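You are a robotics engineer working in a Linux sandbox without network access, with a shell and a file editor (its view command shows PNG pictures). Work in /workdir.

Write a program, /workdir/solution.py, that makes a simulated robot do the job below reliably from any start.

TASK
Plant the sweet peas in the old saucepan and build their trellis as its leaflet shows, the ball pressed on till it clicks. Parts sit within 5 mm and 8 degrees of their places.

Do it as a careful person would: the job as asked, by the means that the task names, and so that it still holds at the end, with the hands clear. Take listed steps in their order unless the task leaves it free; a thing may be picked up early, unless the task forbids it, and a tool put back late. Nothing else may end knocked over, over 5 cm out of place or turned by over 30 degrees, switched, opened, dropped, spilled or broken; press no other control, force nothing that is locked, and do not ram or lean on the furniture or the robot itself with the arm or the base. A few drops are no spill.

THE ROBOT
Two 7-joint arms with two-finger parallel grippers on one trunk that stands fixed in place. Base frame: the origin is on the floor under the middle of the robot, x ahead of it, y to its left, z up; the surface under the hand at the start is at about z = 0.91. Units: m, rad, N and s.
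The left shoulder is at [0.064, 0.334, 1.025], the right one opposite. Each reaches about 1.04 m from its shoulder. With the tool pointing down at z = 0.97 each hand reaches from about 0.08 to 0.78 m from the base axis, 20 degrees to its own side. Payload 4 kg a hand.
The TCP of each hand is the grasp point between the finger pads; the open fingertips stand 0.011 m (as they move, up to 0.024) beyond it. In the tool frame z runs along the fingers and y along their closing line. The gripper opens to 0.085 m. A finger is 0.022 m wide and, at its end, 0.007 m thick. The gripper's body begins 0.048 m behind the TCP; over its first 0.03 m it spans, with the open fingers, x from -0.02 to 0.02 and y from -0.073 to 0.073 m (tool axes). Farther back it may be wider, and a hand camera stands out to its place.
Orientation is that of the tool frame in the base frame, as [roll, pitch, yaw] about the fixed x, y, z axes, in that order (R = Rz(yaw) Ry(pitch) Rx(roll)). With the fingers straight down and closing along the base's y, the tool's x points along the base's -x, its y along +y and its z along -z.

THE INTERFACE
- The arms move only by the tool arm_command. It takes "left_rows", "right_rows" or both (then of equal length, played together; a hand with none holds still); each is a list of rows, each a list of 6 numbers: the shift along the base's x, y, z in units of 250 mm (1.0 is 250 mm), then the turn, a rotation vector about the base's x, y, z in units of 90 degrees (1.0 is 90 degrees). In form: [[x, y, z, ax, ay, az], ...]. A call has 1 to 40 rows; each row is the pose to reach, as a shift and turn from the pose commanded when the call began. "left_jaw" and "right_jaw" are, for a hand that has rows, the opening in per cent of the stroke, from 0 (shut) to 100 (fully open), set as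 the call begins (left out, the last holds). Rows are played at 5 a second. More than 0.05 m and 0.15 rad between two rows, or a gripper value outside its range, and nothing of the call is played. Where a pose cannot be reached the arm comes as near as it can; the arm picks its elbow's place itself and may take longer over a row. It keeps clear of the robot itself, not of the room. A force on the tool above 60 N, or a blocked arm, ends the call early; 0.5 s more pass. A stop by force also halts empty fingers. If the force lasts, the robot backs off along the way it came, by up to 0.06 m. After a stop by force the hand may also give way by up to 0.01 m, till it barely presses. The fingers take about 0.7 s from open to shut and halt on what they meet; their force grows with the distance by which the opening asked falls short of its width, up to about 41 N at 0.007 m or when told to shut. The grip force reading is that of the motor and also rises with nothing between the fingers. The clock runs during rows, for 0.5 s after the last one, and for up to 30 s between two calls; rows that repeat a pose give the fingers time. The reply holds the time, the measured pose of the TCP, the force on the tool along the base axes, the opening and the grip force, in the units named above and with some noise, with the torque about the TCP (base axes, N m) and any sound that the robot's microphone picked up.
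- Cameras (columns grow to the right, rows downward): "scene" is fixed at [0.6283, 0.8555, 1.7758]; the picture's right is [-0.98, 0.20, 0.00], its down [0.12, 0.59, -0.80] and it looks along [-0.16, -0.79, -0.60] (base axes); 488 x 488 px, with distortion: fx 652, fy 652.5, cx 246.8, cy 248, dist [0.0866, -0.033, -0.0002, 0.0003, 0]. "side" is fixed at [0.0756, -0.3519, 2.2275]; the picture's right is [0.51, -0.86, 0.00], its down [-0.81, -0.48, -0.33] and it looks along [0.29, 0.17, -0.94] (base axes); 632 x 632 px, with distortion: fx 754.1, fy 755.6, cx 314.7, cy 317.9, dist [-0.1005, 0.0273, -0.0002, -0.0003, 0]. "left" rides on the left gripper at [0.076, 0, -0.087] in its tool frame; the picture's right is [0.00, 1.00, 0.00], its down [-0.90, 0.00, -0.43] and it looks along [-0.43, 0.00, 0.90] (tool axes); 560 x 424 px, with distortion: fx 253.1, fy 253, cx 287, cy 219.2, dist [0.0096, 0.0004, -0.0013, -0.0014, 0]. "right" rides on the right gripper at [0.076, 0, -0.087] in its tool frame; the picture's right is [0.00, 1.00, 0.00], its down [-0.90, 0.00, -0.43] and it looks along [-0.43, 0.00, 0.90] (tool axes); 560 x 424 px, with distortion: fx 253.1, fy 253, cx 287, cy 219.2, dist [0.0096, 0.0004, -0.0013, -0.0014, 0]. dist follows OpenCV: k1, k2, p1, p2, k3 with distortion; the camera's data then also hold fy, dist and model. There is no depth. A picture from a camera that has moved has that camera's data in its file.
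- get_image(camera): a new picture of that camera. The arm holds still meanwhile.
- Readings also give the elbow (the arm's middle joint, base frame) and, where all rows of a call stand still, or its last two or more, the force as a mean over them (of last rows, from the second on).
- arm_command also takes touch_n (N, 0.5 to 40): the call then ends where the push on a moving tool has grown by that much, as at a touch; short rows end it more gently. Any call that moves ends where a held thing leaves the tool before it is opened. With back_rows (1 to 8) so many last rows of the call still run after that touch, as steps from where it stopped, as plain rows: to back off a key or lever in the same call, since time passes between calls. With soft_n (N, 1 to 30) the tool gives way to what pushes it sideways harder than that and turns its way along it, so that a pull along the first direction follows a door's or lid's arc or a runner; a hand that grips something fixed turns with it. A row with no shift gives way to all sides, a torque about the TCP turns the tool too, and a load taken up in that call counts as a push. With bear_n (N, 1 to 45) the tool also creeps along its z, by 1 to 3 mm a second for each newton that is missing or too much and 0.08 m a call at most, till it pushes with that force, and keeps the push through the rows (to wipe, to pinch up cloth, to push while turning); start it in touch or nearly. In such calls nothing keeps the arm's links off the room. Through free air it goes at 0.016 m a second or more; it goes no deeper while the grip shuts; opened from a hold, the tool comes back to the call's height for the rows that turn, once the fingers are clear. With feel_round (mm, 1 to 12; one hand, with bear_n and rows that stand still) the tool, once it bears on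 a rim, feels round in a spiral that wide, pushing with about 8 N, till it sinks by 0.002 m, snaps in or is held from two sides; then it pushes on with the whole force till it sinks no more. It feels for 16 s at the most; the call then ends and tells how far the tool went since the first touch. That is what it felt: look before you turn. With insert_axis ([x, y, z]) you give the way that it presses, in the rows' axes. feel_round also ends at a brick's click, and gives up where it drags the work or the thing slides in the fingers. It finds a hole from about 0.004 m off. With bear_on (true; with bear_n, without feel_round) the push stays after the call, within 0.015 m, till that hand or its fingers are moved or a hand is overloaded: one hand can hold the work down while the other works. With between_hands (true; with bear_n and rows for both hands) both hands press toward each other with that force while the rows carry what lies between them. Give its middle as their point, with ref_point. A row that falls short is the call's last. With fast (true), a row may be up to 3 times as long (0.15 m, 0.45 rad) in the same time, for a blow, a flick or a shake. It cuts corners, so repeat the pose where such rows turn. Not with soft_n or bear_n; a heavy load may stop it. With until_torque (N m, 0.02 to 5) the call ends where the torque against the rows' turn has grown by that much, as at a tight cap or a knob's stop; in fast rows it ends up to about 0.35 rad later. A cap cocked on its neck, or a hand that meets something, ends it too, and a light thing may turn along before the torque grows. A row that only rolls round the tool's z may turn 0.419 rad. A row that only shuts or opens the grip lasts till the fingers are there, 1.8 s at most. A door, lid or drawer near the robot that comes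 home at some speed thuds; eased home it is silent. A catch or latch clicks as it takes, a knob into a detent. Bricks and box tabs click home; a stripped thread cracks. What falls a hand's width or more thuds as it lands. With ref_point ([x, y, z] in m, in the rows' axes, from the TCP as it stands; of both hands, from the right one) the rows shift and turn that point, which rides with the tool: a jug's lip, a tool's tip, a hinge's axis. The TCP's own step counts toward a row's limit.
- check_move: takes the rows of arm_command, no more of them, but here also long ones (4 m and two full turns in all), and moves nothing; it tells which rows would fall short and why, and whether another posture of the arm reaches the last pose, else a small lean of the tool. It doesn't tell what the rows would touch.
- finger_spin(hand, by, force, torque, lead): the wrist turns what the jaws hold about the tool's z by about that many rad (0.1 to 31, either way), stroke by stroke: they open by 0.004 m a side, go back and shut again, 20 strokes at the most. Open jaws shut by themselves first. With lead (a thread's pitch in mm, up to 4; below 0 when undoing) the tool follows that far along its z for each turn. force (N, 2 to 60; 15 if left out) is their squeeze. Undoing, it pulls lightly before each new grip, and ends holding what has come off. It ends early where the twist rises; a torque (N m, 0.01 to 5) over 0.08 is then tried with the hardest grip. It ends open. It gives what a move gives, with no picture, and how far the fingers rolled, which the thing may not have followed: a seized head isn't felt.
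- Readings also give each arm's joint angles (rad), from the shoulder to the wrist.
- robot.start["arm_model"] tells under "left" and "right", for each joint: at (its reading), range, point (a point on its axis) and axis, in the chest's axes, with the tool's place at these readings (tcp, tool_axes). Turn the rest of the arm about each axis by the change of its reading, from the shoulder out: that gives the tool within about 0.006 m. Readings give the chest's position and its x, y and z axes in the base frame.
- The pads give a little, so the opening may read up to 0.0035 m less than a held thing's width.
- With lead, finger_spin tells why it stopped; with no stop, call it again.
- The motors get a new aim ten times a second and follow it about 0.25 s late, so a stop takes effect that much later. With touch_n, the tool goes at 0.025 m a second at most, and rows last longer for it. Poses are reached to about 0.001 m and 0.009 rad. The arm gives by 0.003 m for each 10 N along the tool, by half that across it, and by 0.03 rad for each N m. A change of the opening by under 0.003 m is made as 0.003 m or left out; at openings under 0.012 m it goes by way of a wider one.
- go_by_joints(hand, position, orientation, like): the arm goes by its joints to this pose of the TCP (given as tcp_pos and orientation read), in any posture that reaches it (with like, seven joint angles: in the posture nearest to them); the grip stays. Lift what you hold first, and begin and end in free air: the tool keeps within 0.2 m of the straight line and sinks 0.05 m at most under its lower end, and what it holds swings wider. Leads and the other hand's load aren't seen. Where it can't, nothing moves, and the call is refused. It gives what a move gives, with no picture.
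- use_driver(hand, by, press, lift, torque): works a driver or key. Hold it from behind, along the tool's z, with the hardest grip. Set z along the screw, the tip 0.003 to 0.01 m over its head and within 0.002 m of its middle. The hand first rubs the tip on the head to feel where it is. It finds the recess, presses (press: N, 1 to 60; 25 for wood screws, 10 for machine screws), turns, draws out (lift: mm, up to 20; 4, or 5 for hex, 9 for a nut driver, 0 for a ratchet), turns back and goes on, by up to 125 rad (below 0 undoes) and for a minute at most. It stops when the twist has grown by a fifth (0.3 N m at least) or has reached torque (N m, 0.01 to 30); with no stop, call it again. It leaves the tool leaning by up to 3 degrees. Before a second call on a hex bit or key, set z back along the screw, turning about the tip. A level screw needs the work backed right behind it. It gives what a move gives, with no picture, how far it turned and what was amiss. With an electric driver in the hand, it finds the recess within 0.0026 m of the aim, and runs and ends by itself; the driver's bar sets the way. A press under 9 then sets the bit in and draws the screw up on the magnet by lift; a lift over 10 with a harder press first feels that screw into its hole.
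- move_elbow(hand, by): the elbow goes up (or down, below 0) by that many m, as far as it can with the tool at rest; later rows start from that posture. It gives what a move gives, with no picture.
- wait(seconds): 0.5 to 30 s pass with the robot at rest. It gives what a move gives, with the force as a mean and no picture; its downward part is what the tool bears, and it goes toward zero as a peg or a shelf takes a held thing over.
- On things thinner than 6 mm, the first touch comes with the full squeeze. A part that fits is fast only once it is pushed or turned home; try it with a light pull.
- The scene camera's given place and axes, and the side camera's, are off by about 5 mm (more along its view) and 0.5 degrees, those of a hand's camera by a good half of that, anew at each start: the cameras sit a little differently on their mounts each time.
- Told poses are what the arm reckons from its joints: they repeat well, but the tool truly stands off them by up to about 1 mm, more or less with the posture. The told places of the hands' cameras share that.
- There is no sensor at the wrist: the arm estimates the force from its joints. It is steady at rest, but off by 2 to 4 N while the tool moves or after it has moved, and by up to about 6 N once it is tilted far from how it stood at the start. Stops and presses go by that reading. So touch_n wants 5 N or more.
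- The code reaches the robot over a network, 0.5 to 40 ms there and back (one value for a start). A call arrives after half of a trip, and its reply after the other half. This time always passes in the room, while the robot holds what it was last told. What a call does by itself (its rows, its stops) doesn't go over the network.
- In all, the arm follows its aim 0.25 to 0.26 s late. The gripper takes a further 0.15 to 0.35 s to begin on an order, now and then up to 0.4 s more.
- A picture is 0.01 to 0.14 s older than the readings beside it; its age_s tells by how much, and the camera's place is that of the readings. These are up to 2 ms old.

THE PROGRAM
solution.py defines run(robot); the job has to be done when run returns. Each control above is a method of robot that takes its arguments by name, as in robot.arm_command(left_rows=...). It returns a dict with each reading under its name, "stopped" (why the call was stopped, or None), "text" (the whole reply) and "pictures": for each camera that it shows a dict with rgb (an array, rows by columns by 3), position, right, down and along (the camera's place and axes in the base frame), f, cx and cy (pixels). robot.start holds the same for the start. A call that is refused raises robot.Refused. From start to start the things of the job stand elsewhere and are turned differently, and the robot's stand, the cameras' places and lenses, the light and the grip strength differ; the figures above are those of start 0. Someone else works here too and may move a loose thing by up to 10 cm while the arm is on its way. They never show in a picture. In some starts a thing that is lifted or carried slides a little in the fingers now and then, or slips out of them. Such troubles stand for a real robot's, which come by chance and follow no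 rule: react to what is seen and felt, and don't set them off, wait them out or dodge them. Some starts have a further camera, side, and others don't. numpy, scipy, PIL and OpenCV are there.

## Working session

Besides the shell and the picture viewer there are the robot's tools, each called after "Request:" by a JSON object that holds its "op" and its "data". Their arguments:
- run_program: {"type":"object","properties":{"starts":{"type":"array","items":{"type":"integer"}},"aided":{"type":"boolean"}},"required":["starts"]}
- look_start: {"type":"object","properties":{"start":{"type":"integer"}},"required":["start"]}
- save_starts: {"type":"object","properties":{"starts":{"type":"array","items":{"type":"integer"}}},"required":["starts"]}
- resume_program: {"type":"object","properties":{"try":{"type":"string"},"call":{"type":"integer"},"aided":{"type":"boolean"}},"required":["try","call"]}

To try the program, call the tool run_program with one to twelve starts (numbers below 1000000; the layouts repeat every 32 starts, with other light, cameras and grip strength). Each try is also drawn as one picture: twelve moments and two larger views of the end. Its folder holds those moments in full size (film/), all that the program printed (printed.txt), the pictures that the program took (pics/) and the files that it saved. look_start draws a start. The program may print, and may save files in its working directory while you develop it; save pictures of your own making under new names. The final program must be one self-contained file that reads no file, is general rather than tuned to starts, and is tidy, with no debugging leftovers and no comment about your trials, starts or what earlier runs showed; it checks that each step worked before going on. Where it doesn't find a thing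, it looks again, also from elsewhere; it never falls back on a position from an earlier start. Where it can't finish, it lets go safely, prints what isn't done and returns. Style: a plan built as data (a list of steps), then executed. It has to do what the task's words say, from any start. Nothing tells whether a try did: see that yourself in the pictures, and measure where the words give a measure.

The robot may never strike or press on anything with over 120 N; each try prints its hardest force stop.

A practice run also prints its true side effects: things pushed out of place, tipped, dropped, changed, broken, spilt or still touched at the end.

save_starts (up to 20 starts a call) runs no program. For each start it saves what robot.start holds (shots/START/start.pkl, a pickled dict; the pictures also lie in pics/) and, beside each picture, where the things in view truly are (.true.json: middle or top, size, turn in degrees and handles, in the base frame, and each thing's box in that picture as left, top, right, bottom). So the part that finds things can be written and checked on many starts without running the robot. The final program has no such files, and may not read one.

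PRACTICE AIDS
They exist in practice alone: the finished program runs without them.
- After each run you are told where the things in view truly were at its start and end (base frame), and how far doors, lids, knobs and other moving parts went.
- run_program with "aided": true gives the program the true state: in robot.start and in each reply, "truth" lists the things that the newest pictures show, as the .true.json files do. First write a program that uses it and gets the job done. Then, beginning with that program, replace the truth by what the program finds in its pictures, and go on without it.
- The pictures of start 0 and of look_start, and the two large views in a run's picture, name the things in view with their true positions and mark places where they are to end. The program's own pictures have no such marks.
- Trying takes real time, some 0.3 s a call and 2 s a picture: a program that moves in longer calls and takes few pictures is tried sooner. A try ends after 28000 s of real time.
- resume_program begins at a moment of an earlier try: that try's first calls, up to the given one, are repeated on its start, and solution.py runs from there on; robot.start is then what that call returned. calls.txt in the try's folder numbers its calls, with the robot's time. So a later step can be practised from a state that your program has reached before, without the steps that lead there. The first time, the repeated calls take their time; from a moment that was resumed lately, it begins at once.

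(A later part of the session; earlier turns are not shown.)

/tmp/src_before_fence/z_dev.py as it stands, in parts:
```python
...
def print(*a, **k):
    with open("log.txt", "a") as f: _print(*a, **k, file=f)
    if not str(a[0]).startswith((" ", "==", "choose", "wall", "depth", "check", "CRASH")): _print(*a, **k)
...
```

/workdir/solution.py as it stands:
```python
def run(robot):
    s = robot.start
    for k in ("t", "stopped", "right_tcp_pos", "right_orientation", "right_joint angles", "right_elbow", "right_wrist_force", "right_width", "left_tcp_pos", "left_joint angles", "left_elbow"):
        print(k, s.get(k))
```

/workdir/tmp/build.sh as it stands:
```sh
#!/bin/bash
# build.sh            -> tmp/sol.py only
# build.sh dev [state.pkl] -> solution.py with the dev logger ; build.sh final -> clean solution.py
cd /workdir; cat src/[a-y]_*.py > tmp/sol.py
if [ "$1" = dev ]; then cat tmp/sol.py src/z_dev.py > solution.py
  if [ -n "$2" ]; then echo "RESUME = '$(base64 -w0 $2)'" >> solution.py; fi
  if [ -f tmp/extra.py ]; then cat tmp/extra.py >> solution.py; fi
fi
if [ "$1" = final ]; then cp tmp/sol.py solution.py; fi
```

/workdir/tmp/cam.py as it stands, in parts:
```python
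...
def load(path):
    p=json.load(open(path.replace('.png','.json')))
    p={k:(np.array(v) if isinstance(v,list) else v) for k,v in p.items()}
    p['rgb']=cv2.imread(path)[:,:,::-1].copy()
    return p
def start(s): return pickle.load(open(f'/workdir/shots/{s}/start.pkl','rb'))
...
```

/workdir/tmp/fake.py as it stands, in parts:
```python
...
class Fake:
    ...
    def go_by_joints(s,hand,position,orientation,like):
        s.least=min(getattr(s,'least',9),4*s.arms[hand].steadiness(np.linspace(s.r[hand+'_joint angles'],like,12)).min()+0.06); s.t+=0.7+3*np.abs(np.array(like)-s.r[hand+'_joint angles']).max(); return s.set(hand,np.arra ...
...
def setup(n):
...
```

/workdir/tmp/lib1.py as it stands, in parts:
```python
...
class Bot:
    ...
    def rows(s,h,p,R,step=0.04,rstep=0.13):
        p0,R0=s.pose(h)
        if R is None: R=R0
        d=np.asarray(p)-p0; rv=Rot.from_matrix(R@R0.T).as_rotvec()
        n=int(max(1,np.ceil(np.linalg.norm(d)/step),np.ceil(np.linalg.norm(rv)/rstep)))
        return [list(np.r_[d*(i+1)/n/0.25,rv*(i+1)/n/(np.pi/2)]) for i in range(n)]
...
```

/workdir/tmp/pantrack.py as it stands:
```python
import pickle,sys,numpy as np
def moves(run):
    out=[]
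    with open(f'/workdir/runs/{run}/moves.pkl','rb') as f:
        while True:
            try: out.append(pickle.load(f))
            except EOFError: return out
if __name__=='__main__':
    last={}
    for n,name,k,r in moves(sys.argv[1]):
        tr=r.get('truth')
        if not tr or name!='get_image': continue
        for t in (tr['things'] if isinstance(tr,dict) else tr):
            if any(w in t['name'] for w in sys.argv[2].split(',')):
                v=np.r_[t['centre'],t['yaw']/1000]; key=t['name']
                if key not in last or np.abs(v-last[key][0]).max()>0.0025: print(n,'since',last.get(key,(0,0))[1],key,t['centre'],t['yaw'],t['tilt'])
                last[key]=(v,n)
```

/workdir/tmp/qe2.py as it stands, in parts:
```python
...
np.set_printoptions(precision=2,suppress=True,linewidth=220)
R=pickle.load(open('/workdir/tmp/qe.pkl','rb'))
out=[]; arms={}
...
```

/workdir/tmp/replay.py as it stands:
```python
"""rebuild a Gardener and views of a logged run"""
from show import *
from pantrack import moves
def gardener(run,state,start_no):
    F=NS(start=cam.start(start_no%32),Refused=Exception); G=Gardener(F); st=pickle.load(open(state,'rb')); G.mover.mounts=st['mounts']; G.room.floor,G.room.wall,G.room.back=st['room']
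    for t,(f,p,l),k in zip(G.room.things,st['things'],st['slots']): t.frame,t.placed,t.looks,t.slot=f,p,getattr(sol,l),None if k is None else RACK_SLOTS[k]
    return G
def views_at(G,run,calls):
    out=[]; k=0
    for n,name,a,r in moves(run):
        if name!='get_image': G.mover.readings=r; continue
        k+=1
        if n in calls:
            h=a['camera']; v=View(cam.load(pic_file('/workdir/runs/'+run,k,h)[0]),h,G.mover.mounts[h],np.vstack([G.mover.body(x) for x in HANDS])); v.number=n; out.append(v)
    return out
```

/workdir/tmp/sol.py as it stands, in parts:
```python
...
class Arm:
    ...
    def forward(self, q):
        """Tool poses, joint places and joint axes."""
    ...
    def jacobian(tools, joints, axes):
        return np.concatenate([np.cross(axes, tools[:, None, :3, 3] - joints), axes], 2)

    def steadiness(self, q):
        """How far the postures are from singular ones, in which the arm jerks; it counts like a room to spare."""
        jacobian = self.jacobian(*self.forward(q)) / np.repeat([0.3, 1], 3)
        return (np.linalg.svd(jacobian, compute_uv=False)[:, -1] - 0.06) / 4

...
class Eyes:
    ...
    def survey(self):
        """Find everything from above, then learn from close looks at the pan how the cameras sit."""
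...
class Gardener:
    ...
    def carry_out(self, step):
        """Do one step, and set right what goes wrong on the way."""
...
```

```bash
cd /workdir/tmp && cat > qe3.py <<'E'
from replay import *
np.set_printoptions(precision=2,suppress=True,linewidth=220)
R=pickle.load(open('/workdir/tmp/qe.pkl','rb')); rows=[]; arms={}
for r in R:
    run,n,h,a,b,e,el0,el1,p0,goal,wall,st=r
    no=int(run.split('start')[1])%32
    if (no,h) not in arms:
        try: s=cam.start(no)
        except Exception: s=cam.start(0)
        arms[no,h]=Arm(s,h)
    A=arms[no,h]; T,J,ax=A.forward(np.array([a,b,e]))
    sv=(np.linalg.svd(A.jacobian(T,J,ax)/np.repeat([0.3,1],3),compute_uv=False)[:,-1]-0.06)/4
    dev=np.linalg.norm(J[1,3]-J[2,3]); rows.append((J[1,3,0],sv[1],dev,np.abs(e-b).max(),abs(b[5]),abs(b[1])))
    if dev>0.04 and J[1,3,0]>-0.28: print(run,n,h,'dev %.3f'%dev,'st',sv*100,'x %.3f'%J[1,3,0],'\n  a',a,'\n  b',b,'\n  e',e)
D=np.array(rows); xs=[-.28,-.2,-.16,-.13,-.1,-.05,1]; ss=[-1,0.01,0.02,0.03,0.04,0.05,1]
for lo,hi in zip(xs,xs[1:]):
    print('x %.2f..%.2f'%(lo,hi),end=' | ')
    for a,b in zip(ss,ss[1:]):
        m=(D[:,0]>=lo)&(D[:,0]<hi)&(D[:,1]>=a)&(D[:,1]<b); print('%d/%4d q%.2f'%((D[m,2]>0.04).sum(),m.sum(),D[m,3].max() if m.any() else 0),end=' | ')
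    print()
E
python qe3.py; cat dry.sh drysum.sh
```

```text
053_start416 172 right dev 0.141 st [3.72 2.84 2.71] x -0.196 
  a [-0.19 -0.42 -0.4   1.86  0.81  0.44  2.  ] 
  b [-0.38 -0.7  -0.43  2.03  0.99  0.1   1.85] 
  e [ 0.14 -0.57 -0.35  2.03  1.55  0.53  1.43]
054_start82 252 right dev 0.207 st [3.21 2.7  1.29] x -0.257 
  a [-0.37 -0.65 -0.48  2.25 -1.62  0.64 -1.49] 
  b [-0.27 -0.89 -0.38  2.2  -1.84  0.53 -1.4 ] 
  e [ 0.36 -0.66 -0.39  2.2  -1.18 -0.16 -1.88]
057_start177 384 right dev 0.063 st [11.46 10.14 11.1 ] x 0.181 
  a [ 0.08  0.55 -0.28  1.58 -2.8  -1.72  0.23] 
  b [ 0.13  0.3  -0.51  1.46 -2.6  -1.82  0.79] 
  e [ 0.1   0.45 -0.37  1.53 -2.72 -1.76  0.46]
059_start28 224 right dev 0.084 st [3.44 3.39 1.06] x -0.173 
  a [ 0.09 -0.2  -0.61  1.82  1.99  0.64  1.32] 
  b [-0.13 -0.58 -0.27  1.98  2.42  0.07  1.43] 
  e [ 0.23 -0.55 -0.17  1.98  1.78  0.31  2.18]
x -0.28..-0.20 | 0/   0 q0.00 | 0/   4 q0.07 | 1/   2 q0.70 | 0/   2 q0.09 | 0/   2 q0.04 | 0/  36 q0.11 | 
x -0.20..-0.16 | 0/   0 q0.00 | 0/   7 q0.03 | 1/  11 q0.56 | 1/  11 q0.75 | 0/   4 q0.03 | 0/  55 q0.08 | 
x -0.16..-0.13 | 0/   1 q0.03 | 0/  10 q0.08 | 0/   5 q0.06 | 0/   1 q0.03 | 0/   2 q0.01 | 0/  66 q0.13 | 
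x -0.13..-0.10 | 0/   1 q0.06 | 0/  29 q0.16 | 0/  23 q0.10 | 0/   9 q0.13 | 0/  26 q0.07 | 0/  61 q0.11 | 
x -0.10..-0.05 | 0/  10 q0.05 | 0/  48 q0.10 | 0/  31 q0.13 | 0/  64 q0.07 | 0/  56 q0.08 | 0/ 200 q0.12 | 
x -0.05..1.00 | 0/  92 q0.23 | 0/ 210 q0.22 | 0/ 251 q0.23 | 0/ 519 q0.34 | 0/ 774 q0.45 | 1/5174 q0.67 | 
#!/bin/bash
cd /workdir/tmp; export OMP_NUM_THREADS=1 OPENBLAS_NUM_THREADS=1
python -u fake.py $(seq 0 2 ${1:-27}) > f1.txt 2>&1 &
python -u fake.py $(seq 1 2 ${1:-27}) > f2.txt 2>&1 &
wait
cd /workdir/tmp; grep -h "==\|total\|TROUBLE\|aside 1\|lee 0\.\|!!\|Step\|Error\|left out\|second" f1.txt f2.txt | sed 's/  */ /g; s/wall.*//' | cut -c1-170 | paste -sd' ' | sed 's/== /\n/g' | cut -c1-330 | sort -n
```

```bash
cd /workdir/tmp && python - <<'E'
from replay import *
np.set_printoptions(precision=2,suppress=True,linewidth=220)
R=pickle.load(open('/workdir/tmp/qe.pkl','rb')); O=pickle.load(open('qe2.pkl','rb'))
rows=[]
for r,o in zip(R,O):
    a,b,e=r[3:6]
    if -0.28<o[4][0]<-0.165 and o[9]<0.04: rows.append((o[0],o[4][0],r[2][0],a,b,o[9]))
for d,x,h,a,b,s in sorted(rows,key=lambda r:r[4][1]-r[3][1]): print('%.3f x%.2f'%(d,x),h,'b',b,'d',b-a)
E
grep -n "steadiness" ../src/[a-y]*.py | cut -c1-150; sed -n 1,200p fake.py | head -70
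```

```text
0.084 x-0.17 r b [-0.13 -0.58 -0.27  1.98  2.42  0.07  1.43] d [-0.22 -0.38  0.34  0.16  0.43 -0.57  0.1 ]
0.008 x-0.18 l b [-0.14 -0.6  -0.44  2.15 -1.51  0.49  2.85] d [-0.04 -0.34 -0.2   0.27 -0.39 -0.4   0.09]
0.141 x-0.20 r b [-0.38 -0.7  -0.43  2.03  0.99  0.1   1.85] d [-0.19 -0.28 -0.03  0.17  0.18 -0.34 -0.15]
0.001 x-0.17 r b [-0.48 -0.66 -0.41  2.47 -0.83  0.18 -1.98] d [-0.2  -0.26 -0.03  0.28 -0.22 -0.32  0.14]
0.013 x-0.19 r b [-0.06 -0.62 -0.65  2.36 -1.27 -0.71  0.33] d [-0.03 -0.26  0.03  0.07  0.21  0.17 -0.05]
0.002 x-0.19 r b [-0.42 -0.69 -0.33  2.05 -2.02  0.26 -1.96] d [-0.32 -0.26  0.13  0.09  0.03  0.77 -0.  ]
0.003 x-0.19 r b [ 0.18 -0.66 -0.16  2.19  1.11 -0.02  1.66] d [-0.09 -0.25 -0.1   0.04 -0.02 -0.22 -0.08]
0.207 x-0.26 r b [-0.27 -0.89 -0.38  2.2  -1.84  0.53 -1.4 ] d [ 0.1  -0.24  0.09 -0.05 -0.21 -0.11  0.09]
0.007 x-0.18 r b [-0.39 -0.66 -0.48  2.25 -1.63  0.66 -1.49] d [ 0.12 -0.23  0.1  -0.05 -0.21 -0.13  0.08]
0.005 x-0.17 r b [-0.09 -0.58 -0.03  1.76  0.9   0.1  -0.02] d [-0.17 -0.21  0.01  0.01  0.3  -0.41  0.22]
0.001 x-0.23 r b [-0.2  -0.78 -0.52  2.24 -1.87  0.38 -1.61] d [ 0.03 -0.2  -0.02 -0.04 -0.24 -0.11  0.01]
0.003 x-0.17 r b [-0.24 -0.58 -0.5   2.28 -1.63  0.5  -1.61] d [ 0.04 -0.2  -0.02 -0.04 -0.24 -0.12  0.01]
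0.001 x-0.18 r b [-0.34 -0.62 -0.64  2.09 -1.44 -0.5  -1.72] d [ 0.06 -0.2   0.13  0.02  0.36  0.18 -0.06]
0.006 x-0.21 r b [ 0.02 -0.69 -0.36  2.42  0.73  0.13  2.6 ] d [-0.06 -0.18  0.06  0.11  0.09 -0.25  0.15]
0.006 x-0.18 r b [ 0.23 -0.62 -0.43  2.43  2.24 -0.13 -1.48] d [-0.2  -0.17 -0.1   0.23  0.35 -0.46 -0.02]
0.001 x-0.19 r b [-0.32 -0.68 -0.22  2.18 -1.99 -0.34 -1.36] d [ 0.01 -0.17 -0.08  0.02 -0.07 -0.16 -0.05]
0.009 x-0.21 r b [-0.45 -0.78 -0.31  1.65  1.21 -0.19 -0.48] d [ 0.04 -0.16  0.04  0.01 -0.26  0.28  0.31]
0.006 x-0.18 r b [-0.15 -0.62 -0.05  2.38 -1.41  0.63  1.52] d [-0.13 -0.13 -0.05  0.5  -0.51 -0.37  0.53]
0.009 x-0.21 r b [ 0.04 -0.7  -0.54  1.91  0.47  0.46  2.36] d [-0.08 -0.11  0.04 -0.18 -0.66 -0.02  0.68]
0.003 x-0.17 r b [ 0.11 -0.59 -0.59  2.08  1.1   0.47  1.7 ] d [-0.07 -0.11  0.05 -0.18 -0.64 -0.02  0.66]
0.001 x-0.23 r b [-0.24 -0.79 -0.01  1.76  1.2  -0.31  0.2 ] d [-0.1  -0.11  0.01  0.01  0.14 -0.23  0.11]
0.007 x-0.20 r b [-0.16 -0.68 -0.02  1.76  1.05 -0.1   0.09] d [-0.1  -0.11 -0.    0.    0.13 -0.22  0.13]
0.006 x-0.19 r b [-0.02 -0.64 -0.06  2.23  1.61 -0.58  1.53] d [-0.02 -0.1   0.12 -0.07  0.33 -0.13 -0.3 ]
0.007 x-0.22 r b [-0.04 -0.74  0.06  2.16  1.94 -0.71  1.23] d [ 0.   -0.1   0.13 -0.07  0.34 -0.12 -0.31]
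0.009 x-0.20 r b [-0.22 -0.67 -0.13  2.25  1.54 -0.69  1.55] d [-0.04 -0.09  0.15 -0.07  0.29 -0.16 -0.26]
0.013 x-0.22 r b [-0.25 -0.76  0.02  2.18  1.83 -0.85  1.3 ] d [-0.   -0.09  0.16 -0.07  0.3  -0.13 -0.26]
0.006 x-0.18 r b [-0.18 -0.62 -0.05  2.38 -1.41  0.65  1.53] d [-0.16 -0.09  0.05  0.5  -0.55 -0.36  0.66]
0.005 x-0.17 r b [-0.02 -0.57 -0.67  1.88  0.63  0.6  -0.98] d [ 0.22 -0.08  0.12 -0.15 -0.29  0.26  0.32]
0.005 x-0.19 r b [ 0.03 -0.63  0.    2.38 -1.35  0.49  1.47] d [-0.06 -0.08 -0.08  0.37 -0.5  -0.36  0.46]
0.009 x-0.19 r b [ 0.2  -0.64 -0.45  1.86 -1.27 -0.34 -2.63] d [ 0.12 -0.06  0.12 -0.02  0.66  0.24  0.02]
0.018 x-0.18 r b [-2.75  0.65 -2.77  2.36 -1.09  0.4   1.4 ] d [-0.09 -0.05  0.02  0.17 -0.37 -0.2  -0.35]
0.005 x-0.19 r b [-0.08 -0.63  0.01  2.38 -1.37  0.59  1.51] d [-0.04 -0.04 -0.07  0.35 -0.35 -0.33  0.36]
0.009 x-0.22 r b [ 0.12 -0.73 -0.02  2.4  -1.14  0.42  1.2 ] d [ 0.12 -0.01  0.01  0.23 -0.23 -0.22  0.27]
0.003 x-0.18 r b [-0.17 -0.62 -0.05  2.38 -1.41  0.64  1.53] d [-0.01  0.   -0.01 -0.   -0.01  0.   -0.  ]
0.017 x-0.23 r b [ 0.11 -0.76 -0.04  2.4  -1.11  0.43  1.15] d [-0.02  0.    0.    0.1  -0.13 -0.1   0.14]
0.001 x-0.17 r b [ 0.32 -0.62 -0.34  2.22 -1.29 -0.27 -1.85] d [-0.04  0.04  0.05  0.02 -0.11 -0.1   0.03]
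0.003 x-0.17 r b [ 0.   -0.56 -0.32  2.27  1.02 -0.11  2.17] d [-0.04  0.12  0.03 -0.14  0.2  -0.25 -0.34]
0.010 x-0.18 r b [-0.38 -0.65 -0.01  1.82  1.57 -0.52  0.35] d [-0.14  0.14 -0.    0.05  0.39 -0.22  0.13]
0.001 x-0.17 r b [-0.22 -0.57 -0.58  2.24 -1.99 -0.16 -1.63] d [-0.02  0.22 -0.06  0.   -0.12 -0.54 -0.02]
../src/d_arm.py:75:    def steadiness(self, q):
../src/f_mover.py:193:            return np.r_[self.room.gap(arm.spheres(q, at_tool)), apart(self.bulk(hand, q), others), arm.steadiness(q)]
../src/f_mover.py:235:            return np.c_[self.room.gap(spheres), robot, arm.steadiness(postures) + unsteady, lowest - TABLE - 0.07,
../src/f_mover.py:274:        halt = halts[np.minimum(self.arms[hand].steadiness(halts), MARGIN).argmax()]
../src/f_mover.py:304:                                       self.arms[hand].steadiness(routes[:, 0]) + MARGIN / 2)
"""kinematics-only dry run with truth as vision"""
import sys,time,traceback,warnings; warnings.simplefilter('ignore')
import sol
from dev import *
def angle(a,b): return np.degrees(np.arccos(np.clip(unit(a)@unit(b),-1,1)))
class Refused(Exception): pass
class Fake:
    Refused=Refused
    def __init__(s,n):
        s.start=cam.start(n); s.r=dict(s.start); s.arms={h:Arm(s.start,h) for h in HANDS}; s.t=0; s.n=0; s.grip=None
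    def set(s,h,q):
        T=s.arms[h].forward(q[None])[0][0]; s.r[h+'_joint angles']=list(q); s.r[h+'_tcp_pos']=T[:3,3]; s.r[h+'_orientation']=Rotation.from_matrix(T[:3,:3]).as_euler('xyz'); s.r['stopped']=None; s.r['text']=''; s.n+=1
        return dict(s.r)
    def go_by_joints(s,hand,position,orientation,like):
        s.least=min(getattr(s,'least',9),4*s.arms[hand].steadiness(np.linspace(s.r[hand+'_joint angles'],like,12)).min()+0.06); s.t+=0.7+3*np.abs(np.array(like)-s.r[hand+'_joint angles']).max(); return s.set(hand,np.array(like))
    def arm_command(s,**k):
        h='left' if 'left_rows' in k else 'right'; q=np.array(s.r[h+'_joint angles']); T=s.arms[h].forward(q[None])[0][0]
        if h+'_jaw' in k: s.r[h+'_width']=k[h+'_jaw']*0.00085 if not s.grip else s.next
        for r in k[h+'_rows']:
            r=np.array(r)*np.repeat([0.25,np.pi/2],3); G=pose(T[:3,3]+r[:3],twist(r)[:3,:3]@T[:3,:3]); q2,ok=s.arms[h].follow(q[None],G); q=q2[0]; s.t+=0.2
            if not ok[0] or s.arms[h].slack(q)<0: print('   !! line unreachable',h,s.arms[h].slack(q)); break
        s.t+=0.5
        return s.set(h,q)
NAMES={'old red saucepan':'saucepan','cane rack':'rack','beaded cane':'cane','sweet pea label':'label','blue trellis hoop':'blue','white trellis hoop':'white','green trellis dome':'dome','yellow ball finial':'ball','sweet pea seedling':'seedling'}
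def setup(n):
    F=Fake(n); G=Gardener(F); T=true_frames(truth(n)); G.room.measure(start_views(n)); G.room.wall=round(G.room.wall/0.05)*0.05+0.001
    fr={NAMES[k]:v for k,v in T.items() if k in NAMES}
    if 'ball' in fr:
        t=[t for t in truth(n) if 'ball' in t['name']][0]; fr['ball']=[pose(t['centre'])@turn(Z,t['yaw'])@turn(Y,90)@pose((0,0,-0.0197))]
    if 'rack' not in fr: fr['rack']=[pose(np.mean([f[:3,3] for f in fr['cane']+fr['label']],0)-0.005*Z,fr['label'][0][:3,:3])]
    def find(thing,*a,**k):
        if thing.frame is None:
            l=fr.get(thing.name.split()[0])
            if l: thing.frame=l.pop()
            else: G.room.things.remove(thing); [st.parts.remove(thing) for st in G.steps if thing in st.parts]; print('  no truth for',thing.name)
        return True
    G.eyes.find=G.eyes.spot=find; G.eyes.confirm=lambda *a:True; G.eyes.heed=lambda *a:None
    class V: hand='left'; told=np.eye(4)
    G.mover.view=lambda h:V(); sol.fit=lambda *a,**k:{h:np.eye(4) for h in HANDS}; G.room.measure=lambda v:None
    def check(step,part,hand):
        if np.linalg.norm((part.frame-step.entry_pose(G.pan))[:2,3])>0.02: return False
        part.placed=True; part.frame=G.pan.frame@step.seat if step.parts[0].period!=120 else shifted(part.frame,((G.pan.frame@step.seat)[2,3]-part.frame[2,3])*Z); return True
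    G.check=check; G.press=lambda st:setattr(G.mover,'snapped',True); G.measure=lambda *a,**k:(G.held.in_tool,True); G.glance=lambda:None; G.log=[]; ch=G.choose
    def choose(st):
        o=ch(st); tz=o[3].tool[:3,:3]; F.next=o[3].width; G.log.append(f'[{o[2]} aside {int(o[1])} lee {G.room.leeway} w {o[3].width} tilt {angle(tz[:,2],-Z):.0f} cost {o[3].cost:.1f}]'); return o
    G.choose=choose
    jaw=G.mover.jaw
    def j(h,w):
        F.grip=abs(w-0.03)<1e-6 and F.next==0.038 or w<0.002 or abs(w-0.0145)<1e-6; return jaw(h,w)
    G.mover.jaw=j
    return F,G
import pickle
def dump(G,n):
    pickle.dump({'things':{t.name:(t.frame,t.placed) for t in G.room.things},'r':G.mover.readings,'held':G.held and (G.held.part.name,G.held.hand,G.held.in_tool,G.held.width,None),'loads':G.mover.loads},open(f'/tmp/fake{n}.pkl','wb'))
def undump(n):
    F,G=setup(n); d=pickle.load(open(f'/tmp/fake{n}.pkl','rb')); G.room.floor=TABLE
    for t in list(G.room.things):
        if t.name in d['things']: t.frame,t.placed=d['things'][t.name]
    F.r=dict(d['r']); G.mover.readings=F.r; G.mover.loads=d['loads']
    if d['held']: G.held=Held([t for t in G.room.things if t.name==d['held'][0]][0],*d['held'][1:],False)
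    return G,G.steps[sum(t.placed for t in G.room.things)]
if __name__=='__main__':
  sol.print=lambda *a:None if a[0] in ('depth',) else print('   ',*a)
  for n in map(int,sys.argv[1:]):
    t0=time.time(); F,G=setup(n); print(f'== {n} wall {G.room.wall:.3f} back {G.room.back:.3f}')
    try:
        G.eyes.survey(); print(f'survey cpu {time.time()-t0:.1f} sim {F.t:.0f} calls {F.n}')
        for st in G.steps:
            t0=time.time(); s0=F.t; n0=F.n; G.cur=st
            if not [p for p in st.parts if not p.placed]: continue
```

Request:
{"op": "save_starts", "data": {"starts": [28,29,30,31]}}

```text
shots/28: start.pkl, pics/000_scene.true.json, pics/000_right.true.json, pics/000_left.true.json, pics/000_side.true.json
shots/29: start.pkl, pics/000_scene.true.json, pics/000_right.true.json, pics/000_left.true.json, pics/000_side.true.json
shots/30: start.pkl, pics/000_scene.true.json, pics/000_right.true.json, pics/000_left.true.json, pics/000_side.true.json
shots/31: start.pkl, pics/000_scene.true.json, pics/000_right.true.json, pics/000_left.true.json, pics/000_side.true.json
```

```bash
cd /workdir && cp tmp/final_058.py solution.py && cp -r src tmp/src_058 && sed -n 70,100p tmp/fake.py; grep -n "REAR" src/*.py; sed -n 1,40p tmp/cam.py | grep -n "def start" -A6
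```

```text
            if not [p for p in st.parts if not p.placed]: continue
            G.carry_out(st); print(f'{st.name:30s}',*G.log,f'cpu {time.time()-t0:.1f} sim {F.t-s0:.0f} calls {F.n-n0}'); G.log.clear()
        G.clear_away(); print('total sim',round(F.t),'least sv',round(F.least,3))
    except Trouble as e: print('TROUBLE',e,[f.name for f in traceback.extract_tb(e.__traceback__)]); dump(G,n)
src/e_room.py:8:REAR = -0.35               # with an elbow farther back, the robot does not keep to the posture asked for
src/e_room.py:52:        bounds = np.minimum.reduce([table, leaflet, y - self.wall, self.back + 0.2 - x, x - REAR])
21:def start(s): return pickle.load(open(f'/workdir/shots/{s}/start.pkl','rb'))
22-def tri(ps,uvs):
23-    A=np.zeros((3,3)); b=np.zeros(3)
24-    for p,uv in zip(ps,uvs):
25-        d=rays(p,[uv])[0]; M=np.eye(3)-np.outer(d,d); A+=M; b+=M@np.asarray(p['position'])
26-    X=np.linalg.solve(A,b)
27-    return X,[float(np.round(np.linalg.norm(proj(p,X)[0]-uv),2)) for p,uv in zip(ps,uvs)]
```

```bash
cd /workdir && python - <<'E'
import re
s=open('tmp/fake.py').read()
s=s.replace("    def go_by_joints(s,hand,position,orientation,like):\n","    def go_by_joints(s,hand,position,orientation,like):\n        s.ex=getattr(s,'ex',[])+[s.arms[hand].forward(np.array(like)[None])[1][0,3,0]]\n")
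s=s.replace("print('total sim',round(F.t),'least sv',round(F.least,3))","print('total sim',round(F.t),'sv',round(F.least,3),'ex %.2f'%min(F.ex),(np.array(F.ex)<-0.16).sum())")
open('tmp/fake.py','w').write(s)
E
bash tmp/build.sh; (time bash tmp/dry.sh 31) 2>&1 | grep real; cp tmp/f1.txt tmp/f1_old.txt; cp tmp/f2.txt tmp/f2_old.txt; bash tmp/drysum.sh
```

```text
Still running in the background as job /tmp/bash_jobs.1000/91024ec2be8f (pid 19425).
```

```bash
cd /workdir && cat /tmp/bash_jobs.1000/91024ec2be8f/stdout | cut -c1-200; sed -i 's/^REAR = -0.35 /REAR = -0.25 /' src/e_room.py && bash tmp/build.sh && (bash tmp/dry.sh 31; bash tmp/drysum.sh > tmp/dry_new.txt) 
```

```text
real	14m13.705s

0  stand the label in its slot [right aside 0 lee 0.004 w 0.016 tilt 50 cost 1.5] cpu 13.7 sim 48 calls 34 total sim 477 sv 0.004 ex -0.18 1 
1  slide on the blue hoop [left aside 1 lee 0 w 0.007 tilt 40 cost 1.0] [right aside 0 lee 0 w 0.0244 tilt 50 cost 0.0] cpu 40.0 sim 69 calls 44 total sim 481 sv 0.043 ex -0.12 0 
2  slide on the blue hoop [left aside 0 lee 0.002 w 0.0244 tilt 40 cost 0.8] cpu 4.1 sim 50 calls 27 total sim 493 sv 0.09 ex -0.22 4 
3  total sim 499 sv 0.099 ex -0.17 1 
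4  total sim 472 sv 0.015 ex -0.19 1 
5  total sim 496 sv 0.045 ex -0.23 4 
6  total sim 449 sv 0.085 ex -0.12 0 
7  total sim 451 sv 0.1 ex -0.20 1 
8  total sim 459 sv 0.024 ex -0.13 0 
9  total sim 483 sv 0.005 ex -0.06 0 
10  total sim 481 sv 0.102 ex -0.13 0 
11  press on the ball [right aside 1 lee 0 w 0.0395 tilt 90 cost 3.0] [right aside 0 lee 0 w 0.03 tilt 88 cost 0.9] cpu 57.7 sim 71 calls 40 total sim 526 sv 0.101 ex -0.17 1 
12  total sim 441 sv 0.139 ex -0.21 3 
13  total sim 482 sv 0.063 ex -0.23 6 
14  total sim 510 sv 0.028 ex -0.23 8 
15  total sim 445 sv 0.143 ex -0.15 0 
16  total sim 478 sv 0.1 ex -0.17 1 
17  total sim 457 sv 0.012 ex -0.16 0 
18  total sim 462 sv 0.005 ex -0.17 1 
19  total sim 465 sv 0.1 ex -0.20 5 
20  total sim 485 sv 0.103 ex -0.21 4 
21  total sim 470 sv 0.022 ex -0.18 2 
22  total sim 440 sv 0.008 ex -0.24 5 
23  total sim 451 sv 0.001 ex -0.21 5 
24  total sim 459 sv 0.067 ex -0.17 1 
25  total sim 473 sv 0.101 ex -0.23 6 
26  total sim 495 sv 0.007 ex -0.17 1 
27  total sim 462 sv 0.101 ex -0.17 1 
28  total sim 487 sv 0.006 ex -0.18 1 
29  total sim 492 sv 0.1 ex -0.19 3 
30  total sim 496 sv 0.09 ex -0.23 6 
31  total sim 475 sv 0.098 ex -0.14 0
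Still running in the background as job /tmp/bash_jobs.1000/6e2be57f44c2 (pid 19655).
```

```bash
cd /workdir && cut -c1-260 tmp/dry_new.txt
```

```text
0  stand the label in its slot [right aside 0 lee 0.004 w 0.016 tilt 50 cost 1.5] cpu 14.7 sim 47 calls 32 total sim 474 sv 0.012 ex -0.10 0 
1  slide on the blue hoop [left aside 1 lee 0 w 0.007 tilt 40 cost 1.0] [right aside 0 lee 0 w 0.0244 tilt 50 cost 0.0] cpu 43.3 sim 69 calls 44 total sim 482 sv 0.043 ex -0.11 0 
2  slide on the blue hoop [left aside 0 lee 0.002 w 0.0244 tilt 40 cost 0.8] cpu 4.9 sim 48 calls 25 total sim 512 sv 0.09 ex -0.13 0 
3  total sim 498 sv 0.006 ex -0.07 0 
4  total sim 472 sv 0.015 ex -0.12 0 
5  total sim 469 sv 0.095 ex -0.12 0 
6  total sim 449 sv 0.006 ex -0.10 0 
7  total sim 448 sv 0.007 ex -0.12 0 
8  total sim 457 sv 0.024 ex -0.11 0 
9  total sim 483 sv 0.01 ex -0.12 0 
10  total sim 478 sv 0.008 ex -0.10 0 
11  press on the ball [right aside 1 lee 0 w 0.0395 tilt 90 cost 3.0] [right aside 0 lee 0 w 0.03 tilt 88 cost 0.9] cpu 58.6 sim 72 calls 41 total sim 518 sv 0.005 ex -0.12 0 
12  total sim 437 sv 0.139 ex -0.11 0 
13  total sim 464 sv 0.006 ex -0.12 0 
14  total sim 502 sv 0.028 ex -0.13 0 
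15  total sim 443 sv 0.143 ex -0.09 0 
16  total sim 501 sv 0.104 ex -0.12 0 
17  total sim 453 sv 0.011 ex -0.13 0 
18  total sim 459 sv 0.011 ex -0.14 0 
19  total sim 462 sv 0.101 ex -0.13 0 
20  total sim 473 sv 0.1 ex -0.14 0 
21  total sim 469 sv 0.022 ex -0.11 0 
22  total sim 435 sv 0.014 ex -0.11 0 
23  total sim 440 sv 0.009 ex -0.12 0 
24  total sim 468 sv 0.067 ex -0.12 0 
25  total sim 493 sv 0.041 ex -0.14 0 
26  total sim 487 sv 0.006 ex -0.11 0 
27  total sim 467 sv 0.103 ex -0.11 0 
28  total sim 470 sv 0.007 ex -0.14 0 
29  total sim 482 sv 0.1 ex -0.12 0 
30  total sim 489 sv 0.09 ex -0.13 0 
31  total sim 453 sv 0.098 ex -0.13 0
```

```bash
cd /workdir/tmp && cat > sing.py <<'E'
from fake import *
np.set_printoptions(precision=2,suppress=True,linewidth=200)
sol.print=lambda *a:None
for n in map(int,sys.argv[1:]):
    F,G=setup(n); old=F.go_by_joints; G.cur=None
    def g(hand,position,orientation,like):
        a=np.array(F.r[hand+'_joint angles']); Q=np.linspace(a,like,12); s=4*F.arms[hand].steadiness(Q)+0.06
        if s.min()<0.04:
            who=[f.name for f in traceback.extract_stack() if f.name not in('g','call','swing','<module>','go','take_up')]
            print(n,G.cur and G.cur.name[-22:],hand[0],'load' if len(G.mover.loads[hand]) else '','%.3f'%s.min(),'ends %.2f %.2f'%(s[0],s[-1]),Q[s.argmin()],'/'.join(who[-3:]),flush=True)
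        return old(hand,position,orientation,like)
    F.go_by_joints=g; G.eyes.survey()
    for st in G.steps:
        G.cur=st
        if [p for p in st.parts if not p.placed]: G.carry_out(st)
E
export OMP_NUM_THREADS=1 OPENBLAS_NUM_THREADS=1; python sing.py 3 6 7 10 > s1.txt 2>&1 & python sing.py 11 13 9 23 > s2.txt 2>&1; wait; cat s1.txt s2.txt | cut -c1-190
python - <<'E'
import pickle,numpy as np
O=pickle.load(open('/workdir/tmp/qe2.pkl','rb'))
s=np.array([o[9] for o in O])*4+0.06; dev=np.array([o[0] for o in O])
for lo,hi in((0,.02),(.02,.04),(.04,.06),(.06,.1)): m=(s>=lo)&(s<hi); print(lo,hi,m.sum(),'runs',len({O[i][1] for i in np.flatnonzero(m)}),'max dev %.3f'%dev[m].max())
E
```

```text
3  the label in its slot r load 0.006 ends 0.10 0.05 [-0.46  0.1  -0.1   2.09 -1.7   0.   -1.39] attempt/put/carry
6  the label in its slot r load 0.006 ends 0.10 0.06 [-0.05 -0.15 -0.34  1.92 -1.65 -0.   -1.62] attempt/put/carry
7  the dome on the canes r load 0.007 ends 0.08 0.11 [ 0.03  0.12 -0.93  2.1  -1.48  0.01  1.42] attempt/put/carry
10  the dome on the canes r  0.008 ends 0.06 0.12 [-0.9   0.03 -0.78  1.71 -1.71  0.02 -0.71] carry_out/attempt/take
11 lide on the white hoop r  0.005 ends 0.10 0.05 [ 0.36  0.14  0.45  1.51  1.59 -0.02 -0.61] carry_out/attempt/take
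13  the label in its slot r load 0.006 ends 0.06 0.04 [-1.09 -0.37 -0.83  2.06 -1.55 -0.02 -1.64] attempt/put/carry
9  the label in its slot r  0.030 ends 0.06 0.11 [-0.27 -0.21 -0.15  1.48  1.27 -0.02  1.43] carry_out/attempt/take
9  the label in its slot r load 0.037 ends 0.05 0.10 [-0.28 -0.16 -0.26  1.96  2.04  0.05  0.93] attempt/put/carry
9  the dome on the canes r  0.010 ends 0.10 0.02 [ 1.21 -0.06  0.43  1.97  1.21 -0.   -1.22] carry_out/attempt/take
9  the dome on the canes r  0.023 ends 0.02 0.11 [ 1.26 -0.06  0.48  2.02  1.3  -0.07 -1.29] carry_out/attempt/take
23  the dome on the canes r load 0.009 ends 0.06 0.10 [-0.29  0.16 -1.37  2.07  1.56  0.    1.64] attempt/put/carry
0 0.02 25 runs 22 max dev 0.009
0.02 0.04 17 runs 12 max dev 0.008
0.04 0.06 22 runs 17 max dev 0.017
0.06 0.1 110 runs 40 max dev 0.020
```

```bash
cd /workdir && python - <<'E'
p='src/e_room.py'; s=open(p).read()
s=s.replace("REAR = -0.25               # with an elbow farther back, the robot does not keep to the posture asked for","REAR = -0.25               # the arms stay ahead of this, where the robot keeps to the posture asked for")
open(p,'w').write(s)
E
grep -n "^REAR" src/e_room.py; bash tmp/build.sh dev
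```

```text
8:REAR = -0.25               # the arms stay ahead of this, where the robot keeps to the posture asked for
```

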